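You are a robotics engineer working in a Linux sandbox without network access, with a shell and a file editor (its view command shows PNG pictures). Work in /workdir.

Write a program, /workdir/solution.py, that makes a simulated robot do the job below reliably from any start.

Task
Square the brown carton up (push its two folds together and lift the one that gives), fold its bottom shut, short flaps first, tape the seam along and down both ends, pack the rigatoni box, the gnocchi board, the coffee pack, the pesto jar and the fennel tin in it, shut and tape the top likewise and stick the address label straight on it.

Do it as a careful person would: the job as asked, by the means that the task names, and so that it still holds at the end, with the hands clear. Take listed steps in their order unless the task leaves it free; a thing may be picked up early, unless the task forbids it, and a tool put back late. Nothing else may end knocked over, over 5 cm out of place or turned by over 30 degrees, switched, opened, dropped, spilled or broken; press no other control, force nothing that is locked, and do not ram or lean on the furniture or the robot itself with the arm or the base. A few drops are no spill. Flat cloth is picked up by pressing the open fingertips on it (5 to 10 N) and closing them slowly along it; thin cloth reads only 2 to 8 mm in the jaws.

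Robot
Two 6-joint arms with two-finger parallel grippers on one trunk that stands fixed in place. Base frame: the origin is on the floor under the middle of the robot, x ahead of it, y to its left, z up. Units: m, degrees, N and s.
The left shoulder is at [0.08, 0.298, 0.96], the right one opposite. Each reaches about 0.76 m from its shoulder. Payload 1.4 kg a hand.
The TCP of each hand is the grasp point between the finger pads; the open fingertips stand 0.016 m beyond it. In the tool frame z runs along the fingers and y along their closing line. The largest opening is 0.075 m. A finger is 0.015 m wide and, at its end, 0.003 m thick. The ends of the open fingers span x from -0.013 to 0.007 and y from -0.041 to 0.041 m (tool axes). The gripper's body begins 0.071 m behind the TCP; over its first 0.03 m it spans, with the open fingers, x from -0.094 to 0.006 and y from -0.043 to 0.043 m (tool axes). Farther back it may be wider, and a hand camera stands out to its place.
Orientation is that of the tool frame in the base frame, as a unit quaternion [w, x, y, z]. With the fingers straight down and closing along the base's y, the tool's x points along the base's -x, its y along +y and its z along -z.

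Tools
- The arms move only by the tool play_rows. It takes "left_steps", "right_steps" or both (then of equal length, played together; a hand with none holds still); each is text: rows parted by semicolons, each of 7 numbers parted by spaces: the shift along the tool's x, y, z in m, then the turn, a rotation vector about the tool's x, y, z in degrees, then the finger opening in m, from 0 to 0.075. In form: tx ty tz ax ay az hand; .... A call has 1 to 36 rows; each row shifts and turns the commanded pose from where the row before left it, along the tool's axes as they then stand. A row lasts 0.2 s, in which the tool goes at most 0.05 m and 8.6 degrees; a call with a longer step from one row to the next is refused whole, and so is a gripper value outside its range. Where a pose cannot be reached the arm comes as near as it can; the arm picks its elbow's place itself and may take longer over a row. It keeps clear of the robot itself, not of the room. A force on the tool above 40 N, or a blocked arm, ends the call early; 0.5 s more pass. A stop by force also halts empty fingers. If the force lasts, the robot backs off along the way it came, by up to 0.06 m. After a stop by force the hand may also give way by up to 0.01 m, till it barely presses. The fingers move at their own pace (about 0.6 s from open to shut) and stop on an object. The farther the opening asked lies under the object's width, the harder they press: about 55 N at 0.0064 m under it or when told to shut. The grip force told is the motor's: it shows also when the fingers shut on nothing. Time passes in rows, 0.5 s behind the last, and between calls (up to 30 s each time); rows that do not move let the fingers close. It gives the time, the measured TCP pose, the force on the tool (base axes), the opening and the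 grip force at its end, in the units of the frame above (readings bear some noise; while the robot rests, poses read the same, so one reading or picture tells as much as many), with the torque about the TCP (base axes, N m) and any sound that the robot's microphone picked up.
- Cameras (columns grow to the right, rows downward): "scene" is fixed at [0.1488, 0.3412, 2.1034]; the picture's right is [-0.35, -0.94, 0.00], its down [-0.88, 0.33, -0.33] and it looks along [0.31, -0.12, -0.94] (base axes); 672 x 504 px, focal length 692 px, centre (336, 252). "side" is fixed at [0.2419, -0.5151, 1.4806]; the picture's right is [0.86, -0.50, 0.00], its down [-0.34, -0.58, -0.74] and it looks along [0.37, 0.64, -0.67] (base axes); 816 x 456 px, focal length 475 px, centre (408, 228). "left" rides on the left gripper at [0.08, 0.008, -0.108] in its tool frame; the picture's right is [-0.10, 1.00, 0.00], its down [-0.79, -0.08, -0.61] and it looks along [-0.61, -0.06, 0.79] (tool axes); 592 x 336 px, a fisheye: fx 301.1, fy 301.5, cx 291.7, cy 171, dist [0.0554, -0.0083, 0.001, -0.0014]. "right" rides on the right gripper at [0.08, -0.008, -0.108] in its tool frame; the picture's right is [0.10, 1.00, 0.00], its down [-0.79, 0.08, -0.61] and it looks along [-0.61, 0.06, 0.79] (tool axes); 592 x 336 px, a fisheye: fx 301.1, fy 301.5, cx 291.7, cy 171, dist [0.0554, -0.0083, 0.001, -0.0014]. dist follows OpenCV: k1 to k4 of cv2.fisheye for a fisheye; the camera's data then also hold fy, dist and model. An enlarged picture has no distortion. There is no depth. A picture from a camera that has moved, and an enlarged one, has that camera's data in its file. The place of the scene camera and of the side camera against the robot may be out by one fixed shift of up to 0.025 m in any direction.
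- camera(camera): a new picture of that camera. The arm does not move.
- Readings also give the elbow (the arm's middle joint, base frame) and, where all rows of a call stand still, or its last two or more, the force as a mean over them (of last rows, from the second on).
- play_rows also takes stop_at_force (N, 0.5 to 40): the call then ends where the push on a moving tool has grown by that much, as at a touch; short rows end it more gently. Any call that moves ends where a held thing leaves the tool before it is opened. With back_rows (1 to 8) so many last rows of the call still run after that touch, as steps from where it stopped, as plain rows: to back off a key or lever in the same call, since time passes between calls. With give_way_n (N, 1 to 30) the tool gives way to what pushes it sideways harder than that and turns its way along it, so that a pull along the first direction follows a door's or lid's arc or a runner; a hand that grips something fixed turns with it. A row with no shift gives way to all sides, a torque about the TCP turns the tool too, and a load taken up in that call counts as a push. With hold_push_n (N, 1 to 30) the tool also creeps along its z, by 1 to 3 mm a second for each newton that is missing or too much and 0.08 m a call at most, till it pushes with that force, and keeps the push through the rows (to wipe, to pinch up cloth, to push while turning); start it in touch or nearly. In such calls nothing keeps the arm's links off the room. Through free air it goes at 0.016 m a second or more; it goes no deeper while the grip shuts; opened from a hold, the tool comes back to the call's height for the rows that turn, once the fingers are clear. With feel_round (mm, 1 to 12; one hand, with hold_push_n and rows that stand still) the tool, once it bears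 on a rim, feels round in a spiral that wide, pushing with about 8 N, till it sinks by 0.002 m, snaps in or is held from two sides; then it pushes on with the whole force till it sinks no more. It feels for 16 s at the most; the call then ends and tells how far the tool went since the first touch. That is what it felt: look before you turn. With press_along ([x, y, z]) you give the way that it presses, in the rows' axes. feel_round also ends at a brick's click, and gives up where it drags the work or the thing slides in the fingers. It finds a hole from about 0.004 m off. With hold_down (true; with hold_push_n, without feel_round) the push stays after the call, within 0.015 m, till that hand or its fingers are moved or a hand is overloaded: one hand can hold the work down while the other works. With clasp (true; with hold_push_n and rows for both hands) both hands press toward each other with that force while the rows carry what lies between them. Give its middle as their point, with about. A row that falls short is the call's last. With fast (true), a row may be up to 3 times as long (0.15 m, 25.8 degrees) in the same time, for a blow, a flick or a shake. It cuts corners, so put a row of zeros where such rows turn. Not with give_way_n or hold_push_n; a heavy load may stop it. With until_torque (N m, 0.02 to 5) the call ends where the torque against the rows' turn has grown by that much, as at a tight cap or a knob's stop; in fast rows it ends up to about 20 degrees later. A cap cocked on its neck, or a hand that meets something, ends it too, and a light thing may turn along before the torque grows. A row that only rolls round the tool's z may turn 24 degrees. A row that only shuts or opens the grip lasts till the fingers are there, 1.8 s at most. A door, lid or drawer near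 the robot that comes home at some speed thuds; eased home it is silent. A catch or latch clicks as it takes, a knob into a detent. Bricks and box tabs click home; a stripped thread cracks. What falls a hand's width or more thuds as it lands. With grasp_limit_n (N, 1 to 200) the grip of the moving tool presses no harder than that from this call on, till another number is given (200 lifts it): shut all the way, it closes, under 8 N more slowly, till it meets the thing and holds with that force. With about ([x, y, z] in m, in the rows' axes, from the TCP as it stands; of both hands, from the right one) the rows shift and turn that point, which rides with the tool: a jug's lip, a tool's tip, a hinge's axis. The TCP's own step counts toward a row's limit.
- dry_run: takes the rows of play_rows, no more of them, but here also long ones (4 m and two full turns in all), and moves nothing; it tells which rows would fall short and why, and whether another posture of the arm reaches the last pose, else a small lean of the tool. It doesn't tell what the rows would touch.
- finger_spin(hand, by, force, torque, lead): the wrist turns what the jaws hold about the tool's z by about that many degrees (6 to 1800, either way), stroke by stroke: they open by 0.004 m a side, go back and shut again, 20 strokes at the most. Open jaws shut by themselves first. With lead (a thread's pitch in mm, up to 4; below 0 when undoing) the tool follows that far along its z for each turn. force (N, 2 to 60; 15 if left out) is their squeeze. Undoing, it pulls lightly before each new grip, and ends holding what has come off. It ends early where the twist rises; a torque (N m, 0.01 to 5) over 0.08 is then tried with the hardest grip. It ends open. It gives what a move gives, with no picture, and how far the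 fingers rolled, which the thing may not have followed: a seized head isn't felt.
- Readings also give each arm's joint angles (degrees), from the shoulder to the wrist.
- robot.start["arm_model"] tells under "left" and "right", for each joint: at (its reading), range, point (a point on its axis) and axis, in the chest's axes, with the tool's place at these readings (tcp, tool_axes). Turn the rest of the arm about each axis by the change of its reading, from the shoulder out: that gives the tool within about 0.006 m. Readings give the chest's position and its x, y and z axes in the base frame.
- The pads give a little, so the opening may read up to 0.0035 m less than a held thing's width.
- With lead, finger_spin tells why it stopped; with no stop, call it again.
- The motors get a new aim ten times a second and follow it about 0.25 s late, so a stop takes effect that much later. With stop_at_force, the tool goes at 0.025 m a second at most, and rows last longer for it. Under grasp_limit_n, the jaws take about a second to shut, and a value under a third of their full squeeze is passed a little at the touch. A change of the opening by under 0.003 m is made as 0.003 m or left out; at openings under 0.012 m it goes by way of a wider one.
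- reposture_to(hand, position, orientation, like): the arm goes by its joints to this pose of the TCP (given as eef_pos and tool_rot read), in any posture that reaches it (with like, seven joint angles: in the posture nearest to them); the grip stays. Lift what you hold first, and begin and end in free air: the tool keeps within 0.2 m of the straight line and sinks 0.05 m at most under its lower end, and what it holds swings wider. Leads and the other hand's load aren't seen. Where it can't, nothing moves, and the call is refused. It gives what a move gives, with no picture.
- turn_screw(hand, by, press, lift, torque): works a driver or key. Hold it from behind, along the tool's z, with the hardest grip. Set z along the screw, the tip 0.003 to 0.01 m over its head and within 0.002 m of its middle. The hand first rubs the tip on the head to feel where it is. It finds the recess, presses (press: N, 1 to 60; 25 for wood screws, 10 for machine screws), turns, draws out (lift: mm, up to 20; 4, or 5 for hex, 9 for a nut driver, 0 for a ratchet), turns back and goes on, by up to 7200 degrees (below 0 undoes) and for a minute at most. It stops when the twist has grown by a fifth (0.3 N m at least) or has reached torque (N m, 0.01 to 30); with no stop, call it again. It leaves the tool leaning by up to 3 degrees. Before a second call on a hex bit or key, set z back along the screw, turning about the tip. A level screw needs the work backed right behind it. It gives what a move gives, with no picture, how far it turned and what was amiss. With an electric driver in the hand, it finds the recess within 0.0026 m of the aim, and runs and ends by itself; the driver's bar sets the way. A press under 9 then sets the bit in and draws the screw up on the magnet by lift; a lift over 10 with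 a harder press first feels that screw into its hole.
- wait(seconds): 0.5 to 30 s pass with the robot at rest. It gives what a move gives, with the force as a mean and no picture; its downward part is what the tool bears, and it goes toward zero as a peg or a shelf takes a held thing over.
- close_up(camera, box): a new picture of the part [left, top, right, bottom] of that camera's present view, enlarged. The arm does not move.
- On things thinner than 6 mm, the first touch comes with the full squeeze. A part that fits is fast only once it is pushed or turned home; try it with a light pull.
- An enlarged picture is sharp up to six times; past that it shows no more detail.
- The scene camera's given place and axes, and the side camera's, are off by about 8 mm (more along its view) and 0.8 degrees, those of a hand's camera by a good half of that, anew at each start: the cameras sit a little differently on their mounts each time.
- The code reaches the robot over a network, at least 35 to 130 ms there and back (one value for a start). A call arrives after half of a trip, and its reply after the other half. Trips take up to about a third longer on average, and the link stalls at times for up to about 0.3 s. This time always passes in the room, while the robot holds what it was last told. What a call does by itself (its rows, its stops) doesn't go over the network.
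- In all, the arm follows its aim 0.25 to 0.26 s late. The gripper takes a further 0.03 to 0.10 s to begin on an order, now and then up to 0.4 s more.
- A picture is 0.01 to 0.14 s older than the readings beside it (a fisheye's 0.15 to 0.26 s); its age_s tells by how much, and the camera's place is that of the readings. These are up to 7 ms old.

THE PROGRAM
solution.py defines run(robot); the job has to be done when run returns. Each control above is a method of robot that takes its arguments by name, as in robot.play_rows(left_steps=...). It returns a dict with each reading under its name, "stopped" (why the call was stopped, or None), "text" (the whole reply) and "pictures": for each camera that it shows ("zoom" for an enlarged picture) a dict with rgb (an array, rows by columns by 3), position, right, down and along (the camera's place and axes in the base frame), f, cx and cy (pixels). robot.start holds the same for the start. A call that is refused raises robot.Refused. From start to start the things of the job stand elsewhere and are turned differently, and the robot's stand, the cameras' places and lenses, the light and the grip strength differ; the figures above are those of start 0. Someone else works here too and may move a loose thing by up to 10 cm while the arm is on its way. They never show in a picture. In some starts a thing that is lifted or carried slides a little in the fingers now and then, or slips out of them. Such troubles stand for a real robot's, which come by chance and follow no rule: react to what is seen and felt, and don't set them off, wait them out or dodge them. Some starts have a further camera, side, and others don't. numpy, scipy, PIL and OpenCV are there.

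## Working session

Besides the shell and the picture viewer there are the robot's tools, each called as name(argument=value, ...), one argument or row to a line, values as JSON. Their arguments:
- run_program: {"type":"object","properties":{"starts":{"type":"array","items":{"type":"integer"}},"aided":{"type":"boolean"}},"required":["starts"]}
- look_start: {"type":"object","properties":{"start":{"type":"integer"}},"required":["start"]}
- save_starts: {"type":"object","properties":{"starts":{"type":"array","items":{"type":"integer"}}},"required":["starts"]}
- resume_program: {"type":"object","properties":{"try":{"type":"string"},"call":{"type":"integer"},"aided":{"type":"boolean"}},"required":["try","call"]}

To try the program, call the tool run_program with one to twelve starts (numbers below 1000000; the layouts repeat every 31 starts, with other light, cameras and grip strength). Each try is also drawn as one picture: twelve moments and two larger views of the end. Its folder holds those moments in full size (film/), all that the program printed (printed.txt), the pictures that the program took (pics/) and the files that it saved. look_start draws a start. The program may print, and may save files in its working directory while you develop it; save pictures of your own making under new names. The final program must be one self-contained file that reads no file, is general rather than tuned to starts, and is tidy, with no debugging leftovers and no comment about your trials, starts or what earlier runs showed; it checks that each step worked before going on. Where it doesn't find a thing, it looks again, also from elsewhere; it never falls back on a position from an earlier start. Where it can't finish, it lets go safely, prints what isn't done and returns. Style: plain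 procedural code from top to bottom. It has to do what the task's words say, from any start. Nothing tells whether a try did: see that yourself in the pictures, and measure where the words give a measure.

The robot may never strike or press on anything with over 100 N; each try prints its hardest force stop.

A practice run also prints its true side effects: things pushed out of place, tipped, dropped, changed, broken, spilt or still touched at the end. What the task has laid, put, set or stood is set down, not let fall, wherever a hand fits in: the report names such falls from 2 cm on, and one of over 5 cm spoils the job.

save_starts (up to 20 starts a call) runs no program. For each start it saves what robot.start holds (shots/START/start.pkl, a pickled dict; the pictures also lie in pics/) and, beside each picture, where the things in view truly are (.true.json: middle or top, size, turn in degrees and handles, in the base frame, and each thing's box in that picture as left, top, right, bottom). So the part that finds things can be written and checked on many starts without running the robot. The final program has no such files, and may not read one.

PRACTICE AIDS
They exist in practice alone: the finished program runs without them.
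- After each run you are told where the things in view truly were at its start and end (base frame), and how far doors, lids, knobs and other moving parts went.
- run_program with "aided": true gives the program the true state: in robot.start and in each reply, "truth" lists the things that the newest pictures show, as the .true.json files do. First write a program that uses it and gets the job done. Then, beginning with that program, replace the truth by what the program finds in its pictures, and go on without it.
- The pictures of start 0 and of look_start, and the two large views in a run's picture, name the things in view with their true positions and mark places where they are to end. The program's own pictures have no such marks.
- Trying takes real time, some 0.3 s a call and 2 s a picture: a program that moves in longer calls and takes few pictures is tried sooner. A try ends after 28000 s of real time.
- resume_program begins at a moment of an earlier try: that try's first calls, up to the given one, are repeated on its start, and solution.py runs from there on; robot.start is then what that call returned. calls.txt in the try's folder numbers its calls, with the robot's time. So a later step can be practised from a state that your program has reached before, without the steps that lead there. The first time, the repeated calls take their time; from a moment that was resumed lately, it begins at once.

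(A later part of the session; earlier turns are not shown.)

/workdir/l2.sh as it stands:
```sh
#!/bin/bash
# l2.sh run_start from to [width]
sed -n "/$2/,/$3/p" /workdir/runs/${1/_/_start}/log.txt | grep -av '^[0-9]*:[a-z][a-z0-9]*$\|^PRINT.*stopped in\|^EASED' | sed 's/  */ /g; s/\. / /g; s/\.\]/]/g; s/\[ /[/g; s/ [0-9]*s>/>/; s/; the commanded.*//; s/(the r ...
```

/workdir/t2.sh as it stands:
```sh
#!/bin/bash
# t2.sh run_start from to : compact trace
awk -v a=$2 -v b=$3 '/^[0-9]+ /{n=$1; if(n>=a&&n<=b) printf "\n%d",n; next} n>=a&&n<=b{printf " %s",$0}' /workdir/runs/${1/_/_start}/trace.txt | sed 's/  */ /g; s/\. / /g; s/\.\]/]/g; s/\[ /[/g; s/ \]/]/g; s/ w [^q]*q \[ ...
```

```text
truly, parts that move: brown carton left bottom flap turns from 90 (shut) to 0 (open) degrees: 0 at the start, 0 to 0 on the way, 0 at the end; brown carton left wall turns from 90 (shut) to 0 (open) degrees: 2 at the start, 2 to 135 on the way, 74.1 at the end; brown carton front bottom flap turns from 90 (shut) to 0 (open) degrees: 0 at the start, 0 to 0.1 on the way, 0.1 at the end; brown carton left top flap turns from 90 (shut) to 0 (open) degrees: 0 at the start, 0 to 2.6 on the way, 1.3 at the end; brown carton front top flap turns from 90 (shut) to 0 (open) degrees: 0 at the start, 0 to 2.4 on the way, 1.2 at the end; brown carton back bottom flap turns from 90 (shut) to 0 (open) degrees: 0 at the start, 0 to 0 on the way, -0 at the end; brown carton back wall turns from 90 (shut) to 0 (open) degrees: 178 at the start, 45 to 178 on the way, 105.9 at the end; brown carton right bottom flap turns from 90 (shut) to 0 (open) degrees: -0 at the start, -0 to -0 on the way, -0 at the end
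Not done (the carton is not to be seen as it should stand): standing it bottom up, folding the bottom, taping the bottom, turning it over, packing, folding the top, taping the top, sticking the label on.

start 120: the program ran to its end; ended at 1184 s after 601 calls; force stops 0; side effects: none; picture: runs/076_start120/film.png
truly, at the start (base frame, m): brown carton middle [0.446, 0.032, 0.742], turned -84.0 degrees; rigatoni box middle [0.296, 0.36, 0.761], turned 91.0 degrees; brown carton inside top [0.397, 0.027, 0.828], turned -84.0 degrees; gnocchi board middle [0.637, 0.423, 0.748], turned 78.0 degrees; coffee pack middle [0.454, 0.433, 0.76], turned 168.0 degrees; pesto jar middle [0.468, 0.221, 0.766], turned 53.0 degrees; fennel tin middle [0.305, 0.22, 0.76], turned -64.0 degrees; address label middle [0.724, -0.201, 0.815], turned -115.0 degrees; brown carton front bottom flap middle [0.348, 0.022, 0.742], turned to 0.0 degrees (shut 90.0, open 0.0); brown carton back bottom flap middle [0.365, -0.147, 0.752], turned to 0.0 degrees (shut 90.0, open 0.0); brown carton left bottom flap middle [0.348, 0.057, 0.749], turned to 0.0 degrees (shut 90.0, open 0.0); brown carton right bottom flap middle [0.373, -0.181, 0.745], turned to -0.0 degrees (shut 90.0, open 0.0); brown carton back wall middle [0.463, -0.137, 0.752], turned to 178.0 degrees (shut 90.0, open 0.0); brown carton left wall middle [0.442, 0.067, 0.749], turned to 2.0 degrees (shut 90.0, open 0.0); brown carton right wall middle [0.467, -0.172, 0.745], turned to 2.0 degrees (shut 90.0, open 0.0); brown carton left top flap middle [0.537, 0.077, 0.749], turned to 0.0 degrees (shut 90.0, open 0.0)
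truly, at the end (base frame, m): brown carton middle [0.527, 0.06, 0.797], turned -104.0 degrees; rigatoni box middle [0.481, 0.045, 0.768], turned -106.0 degrees; brown carton inside top [0.443, 0.081, 0.748], turned -104.0 degrees; gnocchi board middle [0.415, 0.068, 0.794], turned -104.0 degrees; coffee pack middle [0.414, 0.063, 0.766], turned 76.0 degrees; pesto jar middle [0.436, 0.152, 0.774], turned 121.0 degrees; fennel tin middle [0.5, 0.136, 0.767], turned -53.0 degrees; address label middle [0.486, 0.08, 0.855], turned -14.0 degrees; brown carton back wall middle [0.359, 0.102, 0.797], turned to 90.1 degrees (shut 90.0, open 0.0); brown carton back top flap middle [0.401, 0.092, 0.853], turned to 90.2 degrees (shut 90.0, open 0.0); brown carton left top flap middle [0.463, 0.157, 0.849], turned to 89.9 degrees (shut 90.0, open 0.0); brown carton left wall middle [0.473, 0.199, 0.797], turned to 89.9 degrees (shut 90.0, open 0.0); red tape gun middle [0.438, -0.408, 0.769], turned 11.0 degrees; brown carton right wall middle [0.413, -0.037, 0.797], turned to 89.9 degrees (shut 90.0, open 0.0); brown carton back bottom flap middle [0.401, 0.092, 0.742], turned to 90.0 degrees (shut 90.0, open 0.0); brown carton right top flap middle [0.424, 0.005, 0.849], turned to 89.9 degrees (shut 90.0, open 0.0)
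truly, parts that move: brown carton front bottom flap turns from 90 (shut) to 0 (open) degrees: 0 at the start, 0 to 90.3 on the way, 90 at the end; brown carton back bottom flap turns from 90 (shut) to 0 (open) degrees: 0 at the start, 0 to 90.3 on the way, 90 at the end; brown carton left bottom flap turns from 90 (shut) to 0 (open) degrees: 0 at the start, 0 to 119.4 on the way, 89.7 at the end; brown carton right bottom flap turns from 90 (shut) to 0 (open) degrees: -0 at the start, -0 to 114.8 on the way, 89.7 at the end; brown carton back wall turns from 90 (shut) to 0 (open) degrees: 178 at the start, 45 to 178 on the way, 90.1 at the end; brown carton left wall turns from 90 (shut) to 0 (open) degrees: 2 at the start, 2 to 135 on the way, 89.9 at the end; brown carton right wall turns from 90 (shut) to 0 (open) degrees: 2 at the start, 2 to 135 on the way, 89.9 at the end; brown carton left top flap turns from 90 (shut) to 0 (open) degrees: 0 at the start, 0 to 119.9 on the way, 89.9 at the end
Stopped: the rigatoni box is not in the jaws

start 121: the program ran to its end; ended at 1222 s after 657 calls; force stops 2, the hardest at 40 N; side effects: none; picture: runs/076_start121/film.png
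truly, at the start (base frame, m): brown carton middle [0.377, 0.035, 0.742], turned -62.0 degrees; rigatoni box middle [0.656, 0.341, 0.761], turned 91.0 degrees; brown carton inside top [0.333, 0.012, 0.828], turned -62.0 degrees; gnocchi board middle [0.353, 0.26, 0.748], turned -65.0 degrees; coffee pack middle [0.578, 0.114, 0.76], turned -71.0 degrees; pesto jar middle [0.508, 0.337, 0.766], turned -14.0 degrees; fennel tin middle [0.504, 0.448, 0.76], turned -93.0 degrees; address label middle [0.725, -0.209, 0.815], turned -85.0 degrees; brown carton left bottom flap middle [0.276, 0.022, 0.749], turned to 0.0 degrees (shut 90.0, open 0.0); brown carton front bottom flap middle [0.289, -0.011, 0.742], turned to 0.0 degrees (shut 90.0, open 0.0); brown carton left wall middle [0.361, 0.066, 0.749], turned to 2.0 degrees (shut 90.0, open 0.0); brown carton back bottom flap middle [0.368, -0.162, 0.752], turned to 0.0 degrees (shut 90.0, open 0.0); brown carton back wall middle [0.455, -0.116, 0.752], turned to 178.0 degrees (shut 90.0, open 0.0); brown carton left top flap middle [0.445, 0.11, 0.749], turned to 0.0 degrees (shut 90.0, open 0.0); brown carton front top flap middle [0.464, 0.08, 0.742], turned to 0.0 degrees (shut 90.0, open 0.0); brown carton back top flap middle [0.543, -0.07, 0.752], turned to 0.0 degrees (shut 90.0, open 0.0)
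truly, at the end (base frame, m): brown carton middle [0.468, -0.063, 0.797], turned -105.0 degrees; rigatoni box middle [0.354, -0.059, 0.784], turned -105.0 degrees; brown carton inside top [0.384, -0.04, 0.748], turned -105.0 degrees; gnocchi board middle [0.353, -0.063, 0.755], turned -105.0 degrees; coffee pack middle [0.422, -0.081, 0.767], turned -106.0 degrees; pesto jar middle [0.376, 0.031, 0.774], turned 8.0 degrees; fennel tin middle [0.443, 0.015, 0.767], turned -127.0 degrees; address label middle [0.419, -0.049, 0.855], turned -15.0 degrees; brown carton right top flap middle [0.363, -0.116, 0.849], turned to 89.9 degrees (shut 90.0, open 0.0); brown carton right wall middle [0.352, -0.157, 0.797], turned to 89.8 degrees (shut 90.0, open 0.0); brown carton back top flap middle [0.342, -0.028, 0.853], turned to 90.2 degrees (shut 90.0, open 0.0); brown carton back wall middle [0.3, -0.017, 0.797], turned to 90.2 degrees (shut 90.0, open 0.0); brown carton left top flap middle [0.405, 0.036, 0.849], turned to 89.9 degrees (shut 90.0, open 0.0); brown carton front top flap middle [0.426, -0.051, 0.853], turned to 90.2 degrees (shut 90.0, open 0.0); brown carton left wall middle [0.417, 0.078, 0.797], turned to 89.8 degrees (shut 90.0, open 0.0); red tape gun middle [0.439, -0.411, 0.769], turned 12.0 degrees
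truly, parts that move: brown carton left bottom flap turns from 90 (shut) to 0 (open) degrees: 0 at the start, 0 to 119.3 on the way, 89.7 at the end; brown carton front bottom flap turns from 90 (shut) to 0 (open) degrees: 0 at the start, 0 to 90.3 on the way, 90 at the end; brown carton left wall turns from 90 (shut) to 0 (open) degrees: 2 at the start, 2 to 135 on the way, 89.8 at the end; brown carton back bottom flap turns from 90 (shut) to 0 (open) degrees: 0 at the start, 0 to 90.3 on the way, 90 at the end; brown carton back wall turns from 90 (shut) to 0 (open) degrees: 178 at the start, 45 to 178 on the way, 90.2 at the end; brown carton left top flap turns from 90 (shut) to 0 (open) degrees: 0 at the start, 0 to 122.1 on the way, 89.9 at the end; brown carton front top flap turns from 90 (shut) to 0 (open) degrees: 0 at the start, 0 to 90.3 on the way, 90.2 at the end; brown carton back top flap turns from 90 (shut) to 0 (open) degrees: 0 at the start, -3.7 to 90.3 on the way, 90.2 at the end
Stopped: stopped in row 7 (right hand): the force on the tool passed its limit at 40 N (the readings are from after the stop); the commanded pose is now the measured one
Stopped: the coffee pack is not in the jaws
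Stopped: stopped in row 3 (left hand): the force on the tool passed its limit at 40 N (the readings are from after the stop); the commanded pose is now the measured one

start 122: the program ran to its end; ended at 1177 s after 629 calls; force stops 0; side effects: none; picture: runs/076_start122/film.png
truly, at the start (base frame, m): brown carton middle [0.404, -0.083, 0.742], turned -91.0 degrees; rigatoni box middle [0.388, 0.302, 0.761], turned -100.0 degrees; brown carton inside top [0.354, -0.082, 0.828], turned -91.0 degrees; gnocchi board middle [0.571, 0.216, 0.748], turned -112.0 degrees; coffee pack middle [0.373, 0.167, 0.76], turned -128.0 degrees; pesto jar middle [0.623, -0.036, 0.766], turned 113.0 degrees; fennel tin middle [0.344, 0.425, 0.76], turned -180.0 degrees; address label middle [0.691, -0.286, 0.815], turned -99.0 degrees; red tape gun middle [0.439, -0.466, 0.769], turned 10.0 degrees; brown carton right bottom flap middle [0.307, -0.287, 0.745], turned to -0.0 degrees (shut 90.0, open 0.0); brown carton back bottom flap middle [0.303, -0.251, 0.752], turned to 0.0 degrees (shut 90.0, open 0.0); brown carton right wall middle [0.402, -0.288, 0.745], turned to 2.0 degrees (shut 90.0, open 0.0); brown carton left bottom flap middle [0.309, -0.046, 0.749], turned to 0.0 degrees (shut 90.0, open 0.0); brown carton left wall middle [0.404, -0.048, 0.749], turned to 2.0 degrees (shut 90.0, open 0.0); brown carton back wall middle [0.402, -0.253, 0.752], turned to 178.0 degrees (shut 90.0, open 0.0); brown carton front bottom flap middle [0.305, -0.082, 0.742], turned to 0.0 degrees (shut 90.0, open 0.0)
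truly, at the end (base frame, m): brown carton middle [0.56, 0.0, 0.797], turned -104.0 degrees; rigatoni box middle [0.512, -0.017, 0.768], turned 74.0 degrees; brown carton inside top [0.476, 0.022, 0.748], turned -104.0 degrees; gnocchi board middle [0.445, 0.006, 0.794], turned 75.0 degrees; coffee pack middle [0.444, 0.002, 0.766], turned 77.0 degrees; pesto jar middle [0.468, 0.094, 0.774], turned -149.0 degrees; fennel tin middle [0.533, 0.076, 0.767], turned 121.0 degrees; address label middle [0.512, 0.022, 0.855], turned -15.0 degrees; brown carton back wall middle [0.391, 0.042, 0.797], turned to 90.5 degrees (shut 90.0, open 0.0); brown carton right wall middle [0.445, -0.097, 0.797], turned to 89.5 degrees (shut 90.0, open 0.0); brown carton back top flap middle [0.433, 0.031, 0.853], turned to 90.2 degrees (shut 90.0, open 0.0); brown carton right top flap middle [0.456, -0.055, 0.849], turned to 89.9 degrees (shut 90.0, open 0.0); brown carton left top flap middle [0.495, 0.097, 0.849], turned to 89.9 degrees (shut 90.0, open 0.0); brown carton left wall middle [0.505, 0.139, 0.797], turned to 89.5 degrees (shut 90.0, open 0.0); red tape gun middle [0.448, -0.466, 0.769], turned 11.0 degrees; brown carton right bottom flap middle [0.456, -0.055, 0.745], turned to 89.7 degrees (shut 90.0, open 0.0)
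truly, parts that move: brown carton right bottom flap turns from 90 (shut) to 0 (open) degrees: -0 at the start, -0 to 119.2 on the way, 89.7 at the end; brown carton back bottom flap turns from 90 (shut) to 0 (open) degrees: 0 at the start, 0 to 90.3 on the way, 90 at the end; brown carton right wall turns from 90 (shut) to 0 (open) degrees: 2 at the start, 2 to 135 on the way, 89.5 at the end; brown carton left bottom flap turns from 90 (shut) to 0 (open) degrees: 0 at the start, 0 to 111.6 on the way, 89.7 at the end; brown carton left wall turns from 90 (shut) to 0 (open) degrees: 2 at the start, 2 to 135 on the way, 89.5 at the end; brown carton back wall turns from 90 (shut) to 0 (open) degrees: 178 at the start, 45 to 178 on the way, 90.5 at the end; brown carton front bottom flap turns from 90 (shut) to 0 (open) degrees: 0 at the start, 0 to 90.3 on the way, 90 at the end; brown carton left top flap turns from 90 (shut) to 0 (open) degrees: 0 at the start, 0 to 111 on the way, 89.9 at the end
Stopped: stopped in row 15 (left hand): the held thing left the tool; the commanded pose is now the measured one
Stopped: the pesto jar is not where it was seen

start 123: the program ran to its end; ended at 1137 s after 619 calls; force stops 0; side effects: none; picture: runs/076_start123/film.png
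truly, at the start (base frame, m): rigatoni box middle [0.328, 0.179, 0.761], turned -66.0 degrees; brown carton inside top [0.471, 0.046, 0.828], turned -126.0 degrees; gnocchi board middle [0.453, 0.261, 0.748], turned -84.0 degrees; coffee pack middle [0.513, 0.439, 0.76], turned -73.0 degrees; pesto jar middle [0.626, 0.262, 0.766], turned 22.0 degrees; fennel tin middle [0.542, 0.287, 0.76], turned 83.0 degrees; address label middle [0.599, -0.22, 0.815], turned -90.0 degrees; red tape gun middle [0.439, -0.416, 0.769], turned 10.0 degrees; brown carton left bottom flap middle [0.455, 0.102, 0.749], turned to 0.0 degrees (shut 90.0, open 0.0); brown carton right top flap middle [0.465, -0.204, 0.745], turned to -0.0 degrees (shut 90.0, open 0.0); brown carton front bottom flap middle [0.431, 0.076, 0.742], turned to 0.0 degrees (shut 90.0, open 0.0); brown carton right wall middle [0.389, -0.148, 0.745], turned to 2.0 degrees (shut 90.0, open 0.0); brown carton back top flap middle [0.489, -0.178, 0.752], turned to 0.0 degrees (shut 90.0, open 0.0); brown carton back wall middle [0.41, -0.12, 0.752], turned to 178.0 degrees (shut 90.0, open 0.0); brown carton right bottom flap middle [0.312, -0.092, 0.745], turned to -0.0 degrees (shut 90.0, open 0.0); brown carton left wall middle [0.531, 0.045, 0.749], turned to 2.0 degrees (shut 90.0, open 0.0)
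truly, at the end (base frame, m): brown carton middle [0.579, 0.008, 0.797], turned -107.0 degrees; rigatoni box middle [0.532, -0.007, 0.768], turned -108.0 degrees; brown carton inside top [0.496, 0.033, 0.748], turned -107.0 degrees; gnocchi board middle [0.462, 0.012, 0.755], turned -106.0 degrees; coffee pack middle [0.464, 0.013, 0.783], turned 74.0 degrees; pesto jar middle [0.492, 0.11, 0.774], turned 71.0 degrees; fennel tin middle [0.556, 0.088, 0.767], turned 130.0 degrees; address label middle [0.53, 0.032, 0.855], turned -18.0 degrees; brown carton back wall middle [0.413, 0.058, 0.797], turned to 90.1 degrees (shut 90.0, open 0.0); red tape gun middle [0.432, -0.407, 0.769], turned 14.0 degrees; brown carton back top flap middle [0.455, 0.046, 0.853], turned to 90.2 degrees (shut 90.0, open 0.0); brown carton left top flap middle [0.519, 0.108, 0.849], turned to 90.0 degrees (shut 90.0, open 0.0); brown carton right wall middle [0.461, -0.083, 0.797], turned to 89.9 degrees (shut 90.0, open 0.0); brown carton right top flap middle [0.473, -0.042, 0.849], turned to 90.0 degrees (shut 90.0, open 0.0); brown carton left wall middle [0.532, 0.15, 0.797], turned to 89.9 degrees (shut 90.0, open 0.0)
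truly, parts that move: brown carton left bottom flap turns from 90 (shut) to 0 (open) degrees: 0 at the start, -0.1 to 117.9 on the way, 89.7 at the end; brown carton right top flap turns from 90 (shut) to 0 (open) degrees: -0 at the start, -6.8 to 117.1 on the way, 90 at the end; brown carton front bottom flap turns from 90 (shut) to 0 (open) degrees: 0 at the start, 0 to 90.3 on the way, 90 at the end; brown carton right wall turns from 90 (shut) to 0 (open) degrees: 2 at the start, 2 to 135 on the way, 89.9 at the end; brown carton back top flap turns from 90 (shut) to 0 (open) degrees: 0 at the start, -13 to 90.3 on the way, 90.2 at the end; brown carton back wall turns from 90 (shut) to 0 (open) degrees: 178 at the start, 45 to 178 on the way, 90.1 at the end; brown carton right bottom flap turns from 90 (shut) to 0 (open) degrees: -0 at the start, -0 to 113.8 on the way, 89.7 at the end; brown carton left wall turns from 90 (shut) to 0 (open) degrees: 2 at the start, 2 to 135 on the way, 89.9 at the end

start 127: the program ran to its end; ended at 1146 s after 609 calls; force stops 0; side effects: none; picture: runs/076_start127/film.png
truly, at the start (base frame, m): rigatoni box middle [0.389, 0.36, 0.761], turned 102.0 degrees; brown carton inside top [0.446, -0.006, 0.828], turned -100.0 degrees; gnocchi board middle [0.657, 0.364, 0.748], turned 31.0 degrees; coffee pack middle [0.524, 0.454, 0.76], turned -57.0 degrees; pesto jar middle [0.6, 0.185, 0.766], turned -52.0 degrees; fennel tin middle [0.737, 0.151, 0.76], turned 175.0 degrees; address label middle [0.764, -0.175, 0.815], turned -126.0 degrees; brown carton front bottom flap middle [0.398, 0.002, 0.742], turned to 0.0 degrees (shut 90.0, open 0.0); brown carton left bottom flap middle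 [0.408, 0.036, 0.749], turned to 0.0 degrees (shut 90.0, open 0.0); brown carton back bottom flap middle [0.369, -0.165, 0.752], turned to 0.0 degrees (shut 90.0, open 0.0); brown carton right bottom flap middle [0.367, -0.201, 0.745], turned to -0.0 degrees (shut 90.0, open 0.0); brown carton left wall middle [0.501, 0.02, 0.749], turned to 2.0 degrees (shut 90.0, open 0.0); brown carton back wall middle [0.467, -0.182, 0.752], turned to 178.0 degrees (shut 90.0, open 0.0); brown carton right wall middle [0.461, -0.217, 0.745], turned to 2.0 degrees (shut 90.0, open 0.0); brown carton left top flap middle [0.595, 0.004, 0.749], turned to 0.0 degrees (shut 90.0, open 0.0); brown carton front top flap middle [0.593, -0.031, 0.742], turned to 0.0 degrees (shut 90.0, open 0.0)
truly, at the end (base frame, m): brown carton middle [0.508, 0.116, 0.797], turned -105.0 degrees; rigatoni box middle [0.465, 0.102, 0.768], turned 71.0 degrees; gnocchi board middle [0.394, 0.122, 0.795], turned -105.0 degrees; pesto jar middle [0.492, 0.192, 0.774], turned -1.0 degrees; fennel tin middle [0.422, 0.206, 0.767], turned -140.0 degrees; address label middle [0.468, 0.128, 0.855], turned -15.0 degrees; brown carton back top flap middle [0.381, 0.149, 0.853], turned to 90.2 degrees (shut 90.0, open 0.0); brown carton back wall middle [0.34, 0.161, 0.797], turned to 90.5 degrees (shut 90.0, open 0.0); brown carton left top flap middle [0.445, 0.214, 0.849], turned to 89.9 degrees (shut 90.0, open 0.0); brown carton left wall middle [0.456, 0.256, 0.797], turned to 89.5 degrees (shut 90.0, open 0.0); brown carton right top flap middle [0.403, 0.063, 0.849], turned to 89.9 degrees (shut 90.0, open 0.0); brown carton back bottom flap middle [0.381, 0.149, 0.742], turned to 90.0 degrees (shut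 90.0, open 0.0); brown carton front top flap middle [0.466, 0.127, 0.853], turned to 90.2 degrees (shut 90.0, open 0.0); brown carton left bottom flap middle [0.445, 0.214, 0.745], turned to 89.7 degrees (shut 90.0, open 0.0); brown carton right wall middle [0.391, 0.021, 0.797], turned to 89.5 degrees (shut 90.0, open 0.0); brown carton right bottom flap middle [0.403, 0.063, 0.745], turned to 89.7 degrees (shut 90.0, open 0.0)
truly, parts that move: brown carton front bottom flap turns from 90 (shut) to 0 (open) degrees: 0 at the start, 0 to 90.3 on the way, 90 at the end; brown carton left bottom flap turns from 90 (shut) to 0 (open) degrees: 0 at the start, 0 to 117.9 on the way, 89.7 at the end; brown carton back bottom flap turns from 90 (shut) to 0 (open) degrees: 0 at the start, 0 to 90.3 on the way, 90 at the end; brown carton right bottom flap turns from 90 (shut) to 0 (open) degrees: -0 at the start, -0 to 119.6 on the way, 89.7 at the end; brown carton left wall turns from 90 (shut) to 0 (open) degrees: 2 at the start, 2 to 135 on the way, 89.5 at the end; brown carton back wall turns from 90 (shut) to 0 (open) degrees: 178 at the start, 45 to 178 on the way, 90.5 at the end; brown carton right wall turns from 90 (shut) to 0 (open) degrees: 2 at the start, 2 to 135 on the way, 89.5 at the end; brown carton left top flap turns from 90 (shut) to 0 (open) degrees: 0 at the start, 0 to 116.6 on the way, 89.9 at the end
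Stopped: the fennel tin did not get down into the carton

start 131: the program ran to its end; ended at 1178 s after 628 calls; force stops 0; side effects: none; picture: runs/076_start131/film.png
truly, at the start (base frame, m): rigatoni box middle [0.367, 0.136, 0.761], turned -170.0 degrees; brown carton inside top [0.372, -0.113, 0.828], turned -101.0 degrees; gnocchi board middle [0.416, 0.263, 0.748], turned 7.0 degrees; coffee pack middle [0.626, -0.042, 0.76], turned -127.0 degrees; pesto jar middle [0.566, 0.331, 0.766], turned -179.0 degrees; fennel tin middle [0.57, 0.213, 0.76], turned 171.0 degrees; address label middle [0.676, -0.366, 0.815], turned -107.0 degrees; brown carton front bottom flap middle [0.324, -0.103, 0.742], turned to 0.0 degrees (shut 90.0, open 0.0); brown carton left bottom flap middle [0.335, -0.069, 0.749], turned to 0.0 degrees (shut 90.0, open 0.0); brown carton left wall middle [0.428, -0.088, 0.749], turned to 2.0 degrees (shut 90.0, open 0.0); brown carton back bottom flap middle [0.291, -0.27, 0.752], turned to 0.0 degrees (shut 90.0, open 0.0); brown carton back wall middle [0.388, -0.289, 0.752], turned to 178.0 degrees (shut 90.0, open 0.0); brown carton right bottom flap middle [0.288, -0.305, 0.745], turned to -0.0 degrees (shut 90.0, open 0.0); brown carton right wall middle [0.381, -0.324, 0.745], turned to 2.0 degrees (shut 90.0, open 0.0); brown carton left top flap middle [0.521, -0.106, 0.749], turned to 0.0 degrees (shut 90.0, open 0.0); brown carton front top flap middle [0.518, -0.141, 0.742], turned to 0.0 degrees (shut 90.0, open 0.0)
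truly, at the end (base frame, m): brown carton middle [0.56, -0.043, 0.797], turned -102.0 degrees; rigatoni box middle [0.521, -0.062, 0.768], turned -103.0 degrees; brown carton inside top [0.476, -0.025, 0.748], turned -102.0 degrees; gnocchi board middle [0.451, -0.044, 0.755], turned -102.0 degrees; coffee pack middle [0.454, -0.039, 0.784], turned -103.0 degrees; fennel tin middle [0.536, 0.027, 0.767], turned -157.0 degrees; address label middle [0.524, -0.029, 0.855], turned -12.0 degrees; brown carton right wall middle [0.45, -0.144, 0.797], turned to 89.8 degrees (shut 90.0, open 0.0); brown carton right top flap middle [0.459, -0.102, 0.849], turned to 89.9 degrees (shut 90.0, open 0.0); brown carton back top flap middle [0.433, -0.016, 0.853], turned to 90.2 degrees (shut 90.0, open 0.0); brown carton back wall middle [0.391, -0.007, 0.797], turned to 90.2 degrees (shut 90.0, open 0.0); brown carton right bottom flap middle [0.459, -0.102, 0.745], turned to 89.7 degrees (shut 90.0, open 0.0); brown carton left top flap middle [0.492, 0.052, 0.849], turned to 89.9 degrees (shut 90.0, open 0.0); red tape gun middle [0.44, -0.513, 0.769], turned 12.0 degrees; brown carton left wall middle [0.501, 0.094, 0.797], turned to 89.8 degrees (shut 90.0, open 0.0); brown carton front top flap middle [0.518, -0.034, 0.853], turned to 90.2 degrees (shut 90.0, open 0.0)
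truly, parts that move: brown carton front bottom flap turns from 90 (shut) to 0 (open) degrees: 0 at the start, 0 to 90.3 on the way, 90 at the end; brown carton left bottom flap turns from 90 (shut) to 0 (open) degrees: 0 at the start, 0 to 115.6 on the way, 89.7 at the end; brown carton left wall turns from 90 (shut) to 0 (open) degrees: 2 at the start, 2 to 135 on the way, 89.8 at the end; brown carton back bottom flap turns from 90 (shut) to 0 (open) degrees: 0 at the start, 0 to 90.3 on the way, 90 at the end; brown carton back wall turns from 90 (shut) to 0 (open) degrees: 178 at the start, 45 to 178 on the way, 90.2 at the end; brown carton right bottom flap turns from 90 (shut) to 0 (open) degrees: -0 at the start, -0 to 119.6 on the way, 89.7 at the end; brown carton right wall turns from 90 (shut) to 0 (open) degrees: 2 at the start, 2 to 135 on the way, 89.8 at the end; brown carton left top flap turns from 90 (shut) to 0 (open) degrees: 0 at the start, 0 to 117 on the way, 89.9 at the end

start 134: the program ran to its end; ended at 1279 s after 661 calls; force stops 0; side effects: none; picture: runs/076_start134/film.png
truly, at the start (base frame, m): brown carton middle [0.492, 0.057, 0.742], turned -90.0 degrees; rigatoni box middle [0.4, 0.311, 0.761], turned -62.0 degrees; brown carton inside top [0.442, 0.057, 0.828], turned -90.0 degrees; gnocchi board middle [0.674, 0.436, 0.748], turned -103.0 degrees; coffee pack middle [0.517, 0.252, 0.76], turned -53.0 degrees; pesto jar middle [0.355, 0.433, 0.766], turned 137.0 degrees; fennel tin middle [0.578, 0.434, 0.76], turned -8.0 degrees; address label middle [0.811, -0.192, 0.815], turned -117.0 degrees; brown carton back bottom flap middle [0.393, -0.113, 0.752], turned to 0.0 degrees (shut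 90.0, open 0.0); brown carton front bottom flap middle [0.393, 0.057, 0.742], turned to 0.0 degrees (shut 90.0, open 0.0); brown carton left bottom flap middle [0.397, 0.092, 0.749], turned to 0.0 degrees (shut 90.0, open 0.0); brown carton back wall middle [0.492, -0.113, 0.752], turned to 178.0 degrees (shut 90.0, open 0.0); brown carton left wall middle [0.492, 0.092, 0.749], turned to 2.0 degrees (shut 90.0, open 0.0); brown carton back top flap middle [0.591, -0.113, 0.752], turned to 0.0 degrees (shut 90.0, open 0.0); brown carton front top flap middle [0.591, 0.057, 0.742], turned to 0.0 degrees (shut 90.0, open 0.0); brown carton left top flap middle [0.587, 0.092, 0.749], turned to 0.0 degrees (shut 90.0, open 0.0)
truly, at the end (base frame, m): brown carton middle [0.539, 0.065, 0.797], turned -106.0 degrees; rigatoni box middle [0.49, 0.049, 0.768], turned -105.0 degrees; gnocchi board middle [0.428, 0.074, 0.794], turned 75.0 degrees; pesto jar middle [0.518, 0.139, 0.774], turned 138.0 degrees; fennel tin middle [0.45, 0.158, 0.767], turned 8.0 degrees; address label middle [0.498, 0.088, 0.855], turned -18.0 degrees; brown carton back wall middle [0.372, 0.114, 0.797], turned to 90.3 degrees (shut 90.0, open 0.0); brown carton back top flap middle [0.414, 0.101, 0.853], turned to 90.2 degrees (shut 90.0, open 0.0); brown carton left top flap middle [0.478, 0.165, 0.849], turned to 89.9 degrees (shut 90.0, open 0.0); brown carton left wall middle [0.49, 0.206, 0.797], turned to 89.7 degrees (shut 90.0, open 0.0); brown carton back bottom flap middle [0.414, 0.101, 0.742], turned to 90.0 degrees (shut 90.0, open 0.0); brown carton right top flap middle [0.433, 0.014, 0.849], turned to 89.9 degrees (shut 90.0, open 0.0); brown carton right wall middle [0.421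, -0.027, 0.797], turned to 89.7 degrees (shut 90.0, open 0.0); brown carton front top flap middle [0.498, 0.077, 0.853], turned to 90.2 degrees (shut 90.0, open 0.0); brown carton left bottom flap middle [0.478, 0.165, 0.745], turned to 89.7 degrees (shut 90.0, open 0.0); red tape gun middle [0.497, -0.398, 0.769], turned 18.0 degrees
truly, parts that move: brown carton back bottom flap turns from 90 (shut) to 0 (open) degrees: 0 at the start, 0 to 90.3 on the way, 90 at the end; brown carton front bottom flap turns from 90 (shut) to 0 (open) degrees: 0 at the start, 0 to 90.3 on the way, 90 at the end; brown carton left bottom flap turns from 90 (shut) to 0 (open) degrees: 0 at the start, 0 to 120.2 on the way, 89.7 at the end; brown carton back wall turns from 90 (shut) to 0 (open) degrees: 178 at the start, 45 to 178 on the way, 90.3 at the end; brown carton left wall turns from 90 (shut) to 0 (open) degrees: 2 at the start, 2 to 135 on the way, 89.7 at the end; brown carton back top flap turns from 90 (shut) to 0 (open) degrees: 0 at the start, -13.5 to 90.3 on the way, 90.2 at the end; brown carton front top flap turns from 90 (shut) to 0 (open) degrees: 0 at the start, -10.3 to 90.3 on the way, 90.2 at the end; brown carton left top flap turns from 90 (shut) to 0 (open) degrees: 0 at the start, 0 to 118.4 on the way, 89.9 at the end
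Stopped: stopped in row 4 (right hand): the held thing left the tool; the commanded pose is now the measured one
Stopped: the fennel tin is not where it was seen
Stopped: stopped in row 22 (right hand): the held thing left the tool; the commanded pose is now the measured one

start 143: the program ran to its end; ended at 1250 s after 659 calls; force stops 0; side effects: none; picture: runs/076_start143/film.png
truly, at the start (base frame, m): brown carton middle [0.387, -0.101, 0.742], turned -88.0 degrees; rigatoni box middle [0.342, 0.201, 0.761], turned -10.0 degrees; brown carton inside top [0.337, -0.103, 0.828], turned -88.0 degrees; gnocchi board middle [0.31, 0.349, 0.748], turned -131.0 degrees; coffee pack middle [0.464, 0.226, 0.76], turned -64.0 degrees; pesto jar middle [0.282, 0.121, 0.766], turned -96.0 degrees; fennel tin middle [0.44, 0.347, 0.76], turned -88.0 degrees; address label middle [0.587, -0.339, 0.815], turned -85.0 degrees; brown carton front bottom flap middle [0.288, -0.104, 0.742], turned to 0.0 degrees (shut 90.0, open 0.0); brown carton left bottom flap middle [0.291, -0.069, 0.749], turned to 0.0 degrees (shut 90.0, open 0.0); brown carton left wall middle [0.386, -0.066, 0.749], turned to 2.0 degrees (shut 90.0, open 0.0); brown carton back bottom flap middle [0.294, -0.274, 0.752], turned to 0.0 degrees (shut 90.0, open 0.0); brown carton back wall middle [0.393, -0.27, 0.752], turned to 178.0 degrees (shut 90.0, open 0.0); brown carton right bottom flap middle [0.3, -0.309, 0.745], turned to -0.0 degrees (shut 90.0, open 0.0); brown carton left top flap middle [0.48, -0.062, 0.749], turned to 0.0 degrees (shut 90.0, open 0.0); brown carton front top flap middle [0.486, -0.097, 0.742], turned to 0.0 degrees (shut 90.0, open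 0.0)
truly, at the end (base frame, m): brown carton middle [0.543, -0.056, 0.797], turned -106.0 degrees; brown carton inside top [0.459, -0.031, 0.748], turned -106.0 degrees; coffee pack middle [0.43, -0.046, 0.783], turned -107.0 degrees; pesto jar middle [0.522, 0.014, 0.774], turned -104.0 degrees; address label middle [0.5, -0.037, 0.855], turned -16.0 degrees; brown carton right wall middle [0.425, -0.149, 0.797], turned to 89.7 degrees (shut 90.0, open 0.0); brown carton right top flap middle [0.437, -0.107, 0.849], turned to 89.9 degrees (shut 90.0, open 0.0); red tape gun middle [0.353, -0.504, 0.769], turned 9.0 degrees; brown carton back top flap middle [0.417, -0.02, 0.853], turned to 90.2 degrees (shut 90.0, open 0.0); brown carton back wall middle [0.376, -0.008, 0.797], turned to 90.3 degrees (shut 90.0, open 0.0); brown carton right bottom flap middle [0.437, -0.107, 0.745], turned to 89.7 degrees (shut 90.0, open 0.0); brown carton left top flap middle [0.481, 0.044, 0.849], turned to 89.9 degrees (shut 90.0, open 0.0); brown carton front top flap middle [0.501, -0.044, 0.853], turned to 90.2 degrees (shut 90.0, open 0.0); brown carton left wall middle [0.493, 0.085, 0.797], turned to 89.7 degrees (shut 90.0, open 0.0); brown carton back bottom flap middle [0.417, -0.02, 0.742], turned to 90.0 degrees (shut 90.0, open 0.0)
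truly, parts that move: brown carton front bottom flap turns from 90 (shut) to 0 (open) degrees: 0 at the start, 0 to 90.3 on the way, 90 at the end; brown carton left bottom flap turns from 90 (shut) to 0 (open) degrees: 0 at the start, 0 to 116.8 on the way, 89.7 at the end; brown carton left wall turns from 90 (shut) to 0 (open) degrees: 2 at the start, 2 to 135 on the way, 89.7 at the end; brown carton back bottom flap turns from 90 (shut) to 0 (open) degrees: 0 at the start, 0 to 90.3 on the way, 90 at the end; brown carton back wall turns from 90 (shut) to 0 (open) degrees: 178 at the start, 45 to 178 on the way, 90.3 at the end; brown carton right bottom flap turns from 90 (shut) to 0 (open) degrees: -0 at the start, -0 to 119 on the way, 89.7 at the end; brown carton left top flap turns from 90 (shut) to 0 (open) degrees: 0 at the start, 0 to 111.9 on the way, 89.9 at the end; brown carton front top flap turns from 90 (shut) to 0 (open) degrees: 0 at the start, -8.9 to 90.3 on the way, 90.2 at the end
Stopped: stopped in row 6 (right hand): the held thing left the tool; the commanded pose is now the measured one

start 146: the program ran to its end; ended at 1107 s after 589 calls; force stops 0; side effects: none; picture: runs/076_start146/film.png
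truly, at the start (base frame, m): brown carton middle [0.409, 0.064, 0.742], turned -70.0 degrees; rigatoni box middle [0.621, 0.21, 0.761], turned 69.0 degrees; brown carton inside top [0.362, 0.047, 0.828], turned -70.0 degrees; gnocchi board middle [0.446, 0.341, 0.748], turned -155.0 degrees; coffee pack middle [0.593, 0.39, 0.76], turned 7.0 degrees; pesto jar middle [0.301, 0.316, 0.766], turned 14.0 degrees; fennel tin middle [0.53, 0.247, 0.76], turned -178.0 degrees; address label middle [0.726, -0.185, 0.815], turned -124.0 degrees; brown carton front bottom flap middle [0.316, 0.03, 0.742], turned to 0.0 degrees (shut 90.0, open 0.0); brown carton left bottom flap middle [0.307, 0.064, 0.749], turned to 0.0 degrees (shut 90.0, open 0.0); brown carton back bottom flap middle [0.375, -0.129, 0.752], turned to 0.0 degrees (shut 90.0, open 0.0); brown carton left wall middle [0.396, 0.097, 0.749], turned to 2.0 degrees (shut 90.0, open 0.0); brown carton right bottom flap middle [0.391, -0.161, 0.745], turned to -0.0 degrees (shut 90.0, open 0.0); brown carton left top flap middle [0.485, 0.13, 0.749], turned to 0.0 degrees (shut 90.0, open 0.0); brown carton back wall middle [0.468, -0.095, 0.752], turned to 178.0 degrees (shut 90.0, open 0.0); brown carton front top flap middle [0.501, 0.099, 0.742], turned to 0.0 degrees (shut 90.0, open 0.0)
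truly, at the end (base frame, m): brown carton middle [0.554, 0.114, 0.797], turned -106.0 degrees; rigatoni box middle [0.443, 0.121, 0.784], turned -104.0 degrees; brown carton inside top [0.471, 0.138, 0.748], turned -106.0 degrees; gnocchi board middle [0.442, 0.116, 0.755], turned 74.0 degrees; coffee pack middle [0.508, 0.101, 0.766], turned -109.0 degrees; pesto jar middle [0.536, 0.196, 0.774], turned -5.0 degrees; fennel tin middle [0.464, 0.21, 0.767], turned -124.0 degrees; address label middle [0.508, 0.133, 0.855], turned -15.0 degrees; brown carton back wall middle [0.387, 0.161, 0.797], turned to 90.1 degrees (shut 90.0, open 0.0); brown carton back top flap middle [0.428, 0.149, 0.853], turned to 90.1 degrees (shut 90.0, open 0.0); brown carton left top flap middle [0.492, 0.214, 0.849], turned to 89.9 degrees (shut 90.0, open 0.0); brown carton right top flap middle [0.449, 0.062, 0.849], turned to 89.9 degrees (shut 90.0, open 0.0); red tape gun middle [0.44, -0.404, 0.769], turned 13.0 degrees; brown carton back bottom flap middle [0.428, 0.149, 0.742], turned to 90.0 degrees (shut 90.0, open 0.0); brown carton left wall middle [0.503, 0.255, 0.797], turned to 89.9 degrees (shut 90.0, open 0.0); brown carton front top flap middle [0.513, 0.126, 0.853], turned to 90.2 degrees (shut 90.0, open 0.0)
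truly, parts that move: brown carton front bottom flap turns from 90 (shut) to 0 (open) degrees: 0 at the start, 0 to 90.3 on the way, 90 at the end; brown carton left bottom flap turns from 90 (shut) to 0 (open) degrees: 0 at the start, 0 to 115.8 on the way, 89.7 at the end; brown carton back bottom flap turns from 90 (shut) to 0 (open) degrees: 0 at the start, 0 to 90.3 on the way, 90 at the end; brown carton left wall turns from 90 (shut) to 0 (open) degrees: 2 at the start, 2 to 135 on the way, 89.9 at the end; brown carton right bottom flap turns from 90 (shut) to 0 (open) degrees: -0 at the start, -0 to 115.8 on the way, 89.7 at the end; brown carton left top flap turns from 90 (shut) to 0 (open) degrees: 0 at the start, 0 to 120.1 on the way, 89.9 at the end; brown carton back wall turns from 90 (shut) to 0 (open) degrees: 178 at the start, 45 to 178 on the way, 90.1 at the end; brown carton front top flap turns from 90 (shut) to 0 (open) degrees: 0 at the start, 0 to 90.3 on the way, 90.2 at the end
```

```bash
cd /workdir; export OMP_NUM_THREADS=1 OPENBLAS_NUM_THREADS=1; ./l2.sh 076_119 '<s0' END 1800; echo; ./t2.sh 076_119 85 136 200 | tail -30; ls runs/076_start119 | grep -v film | tr '\n' ' '; for s in 117 118 120 121 122 123 127 131 134 143 146; do echo $s $(grep -a '^marks\|stuck' runs/076_start$s/log.txt | tr '\n' ' '); done
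```

```text
<s0 52>|room 51 39 [-0.06 0.04 -17.47] 0.1|L61 33,-18/1 s0.90 a2|low 0.00|L74 33,-17/1 s0.86 a21|L86 33,-15/0 s0.94|<s1 86>|L97 44,-10/1 s0.95|L114 33,-3/-2 g1 s0.46 off [-96 4]|PRINT 130 Not done (the carton is not to be seen as it should stand): standing it bottom up, folding the botto|stand_on_flaps stand_up bring_carton locate|END 136 293.0

90 l [.44 .024 .858] e [-4 0 1] ff [0 -7 0] F [-5 7 0] r [.44 -.224 .858] e [-2 4 2] ff [0 7 0] F [-5 -5 0]
91 l [.44 .024 .841] e [-5 0 2] ff [0 -7 0] F [0 4 2] r [.44 -.224 .841] e [-2 4 3] ff [0 7 0] F [0 -6 1]
92 l [.44 .05 .843] e [-1 1 -1] ff [0 0 0] F [4 -2 -2] r [.44 -.25 .843] e [0 0 0] ff [0 0 0] F [-4 0 0]
93 l [.44 .07 .943] e [-2 0 -2] ff [0 0 0] F [0 0 -2] r [.44 -.27 .943] e [0 -1 1] ff [0 0 0] F [0 0 -3]
94 l [.36 .11 .998] e [0 -1 0] ff [0 0 0] F [4 -2 2] r [.36 -.31 .998] e [0 1 -1] ff [0 0 0] F [4 -1 2]
98 l [.405 .07 .928] e [-1 1 0] ff [0 0 0] F [2 -2 1] r [.412 -.27 .928] e [-2 0 0] ff [0 0 0] F [-2 2 0]
99 l [.406 .045 .828] e [-3 0 0] ff [0 0 0] F [0 1 4] r [.412 -.245 .828] e [-1 -1 -2] ff [0 0 0] F [0 -1 3]
100 l [.406 .024 .828] e [-2 -2 3] ff [0 -7 0] F [-1 8 2] r [.411 -.224 .828] e [-2 2 0] ff [0 7 0] F [0 -6 3]
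101 l [.37 .094 .946] e [-5 -1 2] ff [0 -7 0] F [0 4 1] r [.37 -.154 .946] e [-1 2 1] ff [0 7 0] F [1 -5 1]
103 l [.37 .094 .912] e [-8 0 4] ff [0 -7 0] F [-1 7 4] r [.37 -.154 .912] e [-6 4 4] ff [0 7 0] F [0 -7 5]
104 l [.37 .12 .912] e [0 1 -1] ff [0 0 0] F [3 -1 0] r [.37 -.18 .912] e [0 1 0] ff [0 0 0] F [-5 0 -1]
105 l [.37 .14 1.012] e [-1 2 -1] ff [0 0 0] F [4 0 2] r [.37 -.2 1.012] e [-1 0 -1] ff [0 0 0] F [2 0 1]
106 l [.3 .18 1.051] e [0 1 0] ff [0 0 0] F [3 0 0] r [.3 -.24 1.051] e [1 1 0] ff [0 0 0] F [2 0 2]
110 l [.176 .284 .99] e [1 0 1] ff [0 0 0] F [1 2 2] r [.176 -.284 .99] e [1 1 2] ff [0 0 0] F [1 -1 3]
112 l [.264 .181 .998] e [-2 3 -1] ff [0 0 0] F [-2 1 -2] r [.264 -.239 .998] e [-3 -2 -1] ff [0 0 0] F [-3 0 -2]
115 l [.335 .142 .943] e [-2 3 0] ff [0 0 0] F [0 0 2] r [.325 -.198 .943] e [0 -2 0] ff [0 0 0] F [-1 0 3]
116 l [.335 .117 .843] e [-2 2 0] ff [0 0 0] F [2 1 2] r [.325 -.173 .843] e [-3 -1 -1] ff [0 0 0] F [-4 -1 0]
117 l [.334 .096 .843] e [-4 -1 1] ff [0 -7 0] F [-4 6 0] r [.326 -.152 .843] e [-3 3 1] ff [0 7 0] F [0 -5 -2]
118 l [.44 .024 .858] e [-5 -4 1] ff [0 -7 0] F [2 4 1] r [.44 -.224 .858] e [0 4 3] ff [0 7 0] F [-4 -3 -1]
119 l [.44 .024 .841] e [-6 -4 3] ff [0 -7 0] F [0 2 2] r [.44 -.224 .841] e [-2 4 3] ff [0 7 0] F [-1 -4 2]
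120 l [.44 .05 .843] e [-2 2 -2] ff [0 0 0] F [4 -3 -1] r [.44 -.25 .843] e [-1 -1 0] ff [0 0 0] F [-4 2 -1]
121 l [.44 .07 .943] e [-1 3 -3] ff [0 0 0] F [-1 -1 -3] r [.44 -.27 .943] e [1 -1 -2] ff [0 0 0] F [0 0 -4]
122 l [.36 .11 .998] e [-1 1 0] ff [0 0 0] F [3 -2 1] r [.36 -.31 .998] e [0 0 0] ff [0 0 0] F [2 0 1]
126 l [.176 .284 .99] e [-1 0 1] ff [0 0 0] F [1 1 3] r [.176 -.284 .99] e [0 0 -1] ff [0 0 0] F [0 -1 2]
128 l [.36 .111 .998] e [0 3 0] ff [0 0 0] F [-4 1 -3] r [.36 -.309 .998] e [0 0 -1] ff [0 0 0] F [-4 2 -4]
132 l [.36 .111 .998] e [0 2 1] ff [0 0 0] F [-3 2 -2]
133 l [.346 .143 1.08] e [-1 1 -1] ff [0 0 0] F [-4 0 -5]
134 r [.36 -.309 .998] e [0 0 -1] ff [0 0 0] F [-2 1 -1]
135 r [.354 -.322 1.044] e [0 0 0] ff [0 0 0] F [3 -1 1]
136 l [.176 .284 .99] e [-2 1 1] ff [0 0 0] F [1 1 2] r [.176 -.284 .99] e [0 0 0] ff [0 0 0] F [2 -2 2]
calls.txt loc_061.pkl loc_074.pkl loc_086.pkl loc_097.pkl loc_114.pkl loc_130.pkl log.txt mark_s0.pkl mark_s1.pkl p101_hang.pkl p101_hang.png pics printed.txt solution.py states.pkl trace.txt 117 marks [43 43 43] [23 23 24 22] [26 25 25 25] marks [41 41 42] [13 11 11 9] [39 39 37 36] stuck 1.95 [-1. 4. 0.] -0.1
118 marks [ 9 9 13] [17 18 17 17] [35 34 33 33] marks [ 9 9 10] [13 12 11 11] [35 33 32 32] stuck 1.96 [-5. 5. 0.] 0.7
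120 marks [35 35 35] [21 21 21 21] [37 37 36 37] marks [33 33 33] [18 17 16 15] [44 44 44 41] stuck 1.95 [ 1. 10. 0.] -0.9
121 marks [27 28 29] [27 27 27 28] [38 38 38 38] marks [12 12 12] [15 14 13 13] [43 42 41 40] stuck 1.95 [-6. 3. 0.] 0.0
122 marks [35 35 36] [25 24 24 24] [28 28 26 27] marks [35 36 39] [11 11 10 10] [37 35 35 34] stuck 1.92 [-3. 8. 0.] -1.3
123 marks [36 37 37] [22 20 20 19] [39 38 36 38] marks [38 38 38] [10 9 8 8] [38 37 36 35] stuck 1.93 [-7. 7. 0.] -0.2
127 marks [7 8 8] [19 19 18 18] [44 41 40 40] marks [ 7 9 10] [14 13 13 11] [43 41 40 40] stuck 1.95 [5. 2. 0.] 0.3
131 marks [ 8 13 13] [29 28 28 29] [36 35 35 35] marks [ 7 9 12] [16 15 15 15] [42 41 40 39] stuck 1.94 [8. 7. 0.] 0.4
134 marks [10 13 18] [18 18 18 17] [33 33 32 33] marks [ 8 8 10] [13 12 12 12] [41 40 41 39] stuck 1.94 [-0. 13. 0.] -1.7
143 marks [ 9 11 14] [18 18 18 18] [29 29 28 30] marks [13 13 13] [12 10 10 9] [43 43 42 40] stuck 1.95 [-1. 8. 0.] 0.4
146 marks [32 34 36] [21 19 20 20] [29 27 27 26] marks [22 23 23] [11 10 10 10] [38 37 40 37] stuck 1.96 [-5. 7. 0.] -0.7
```

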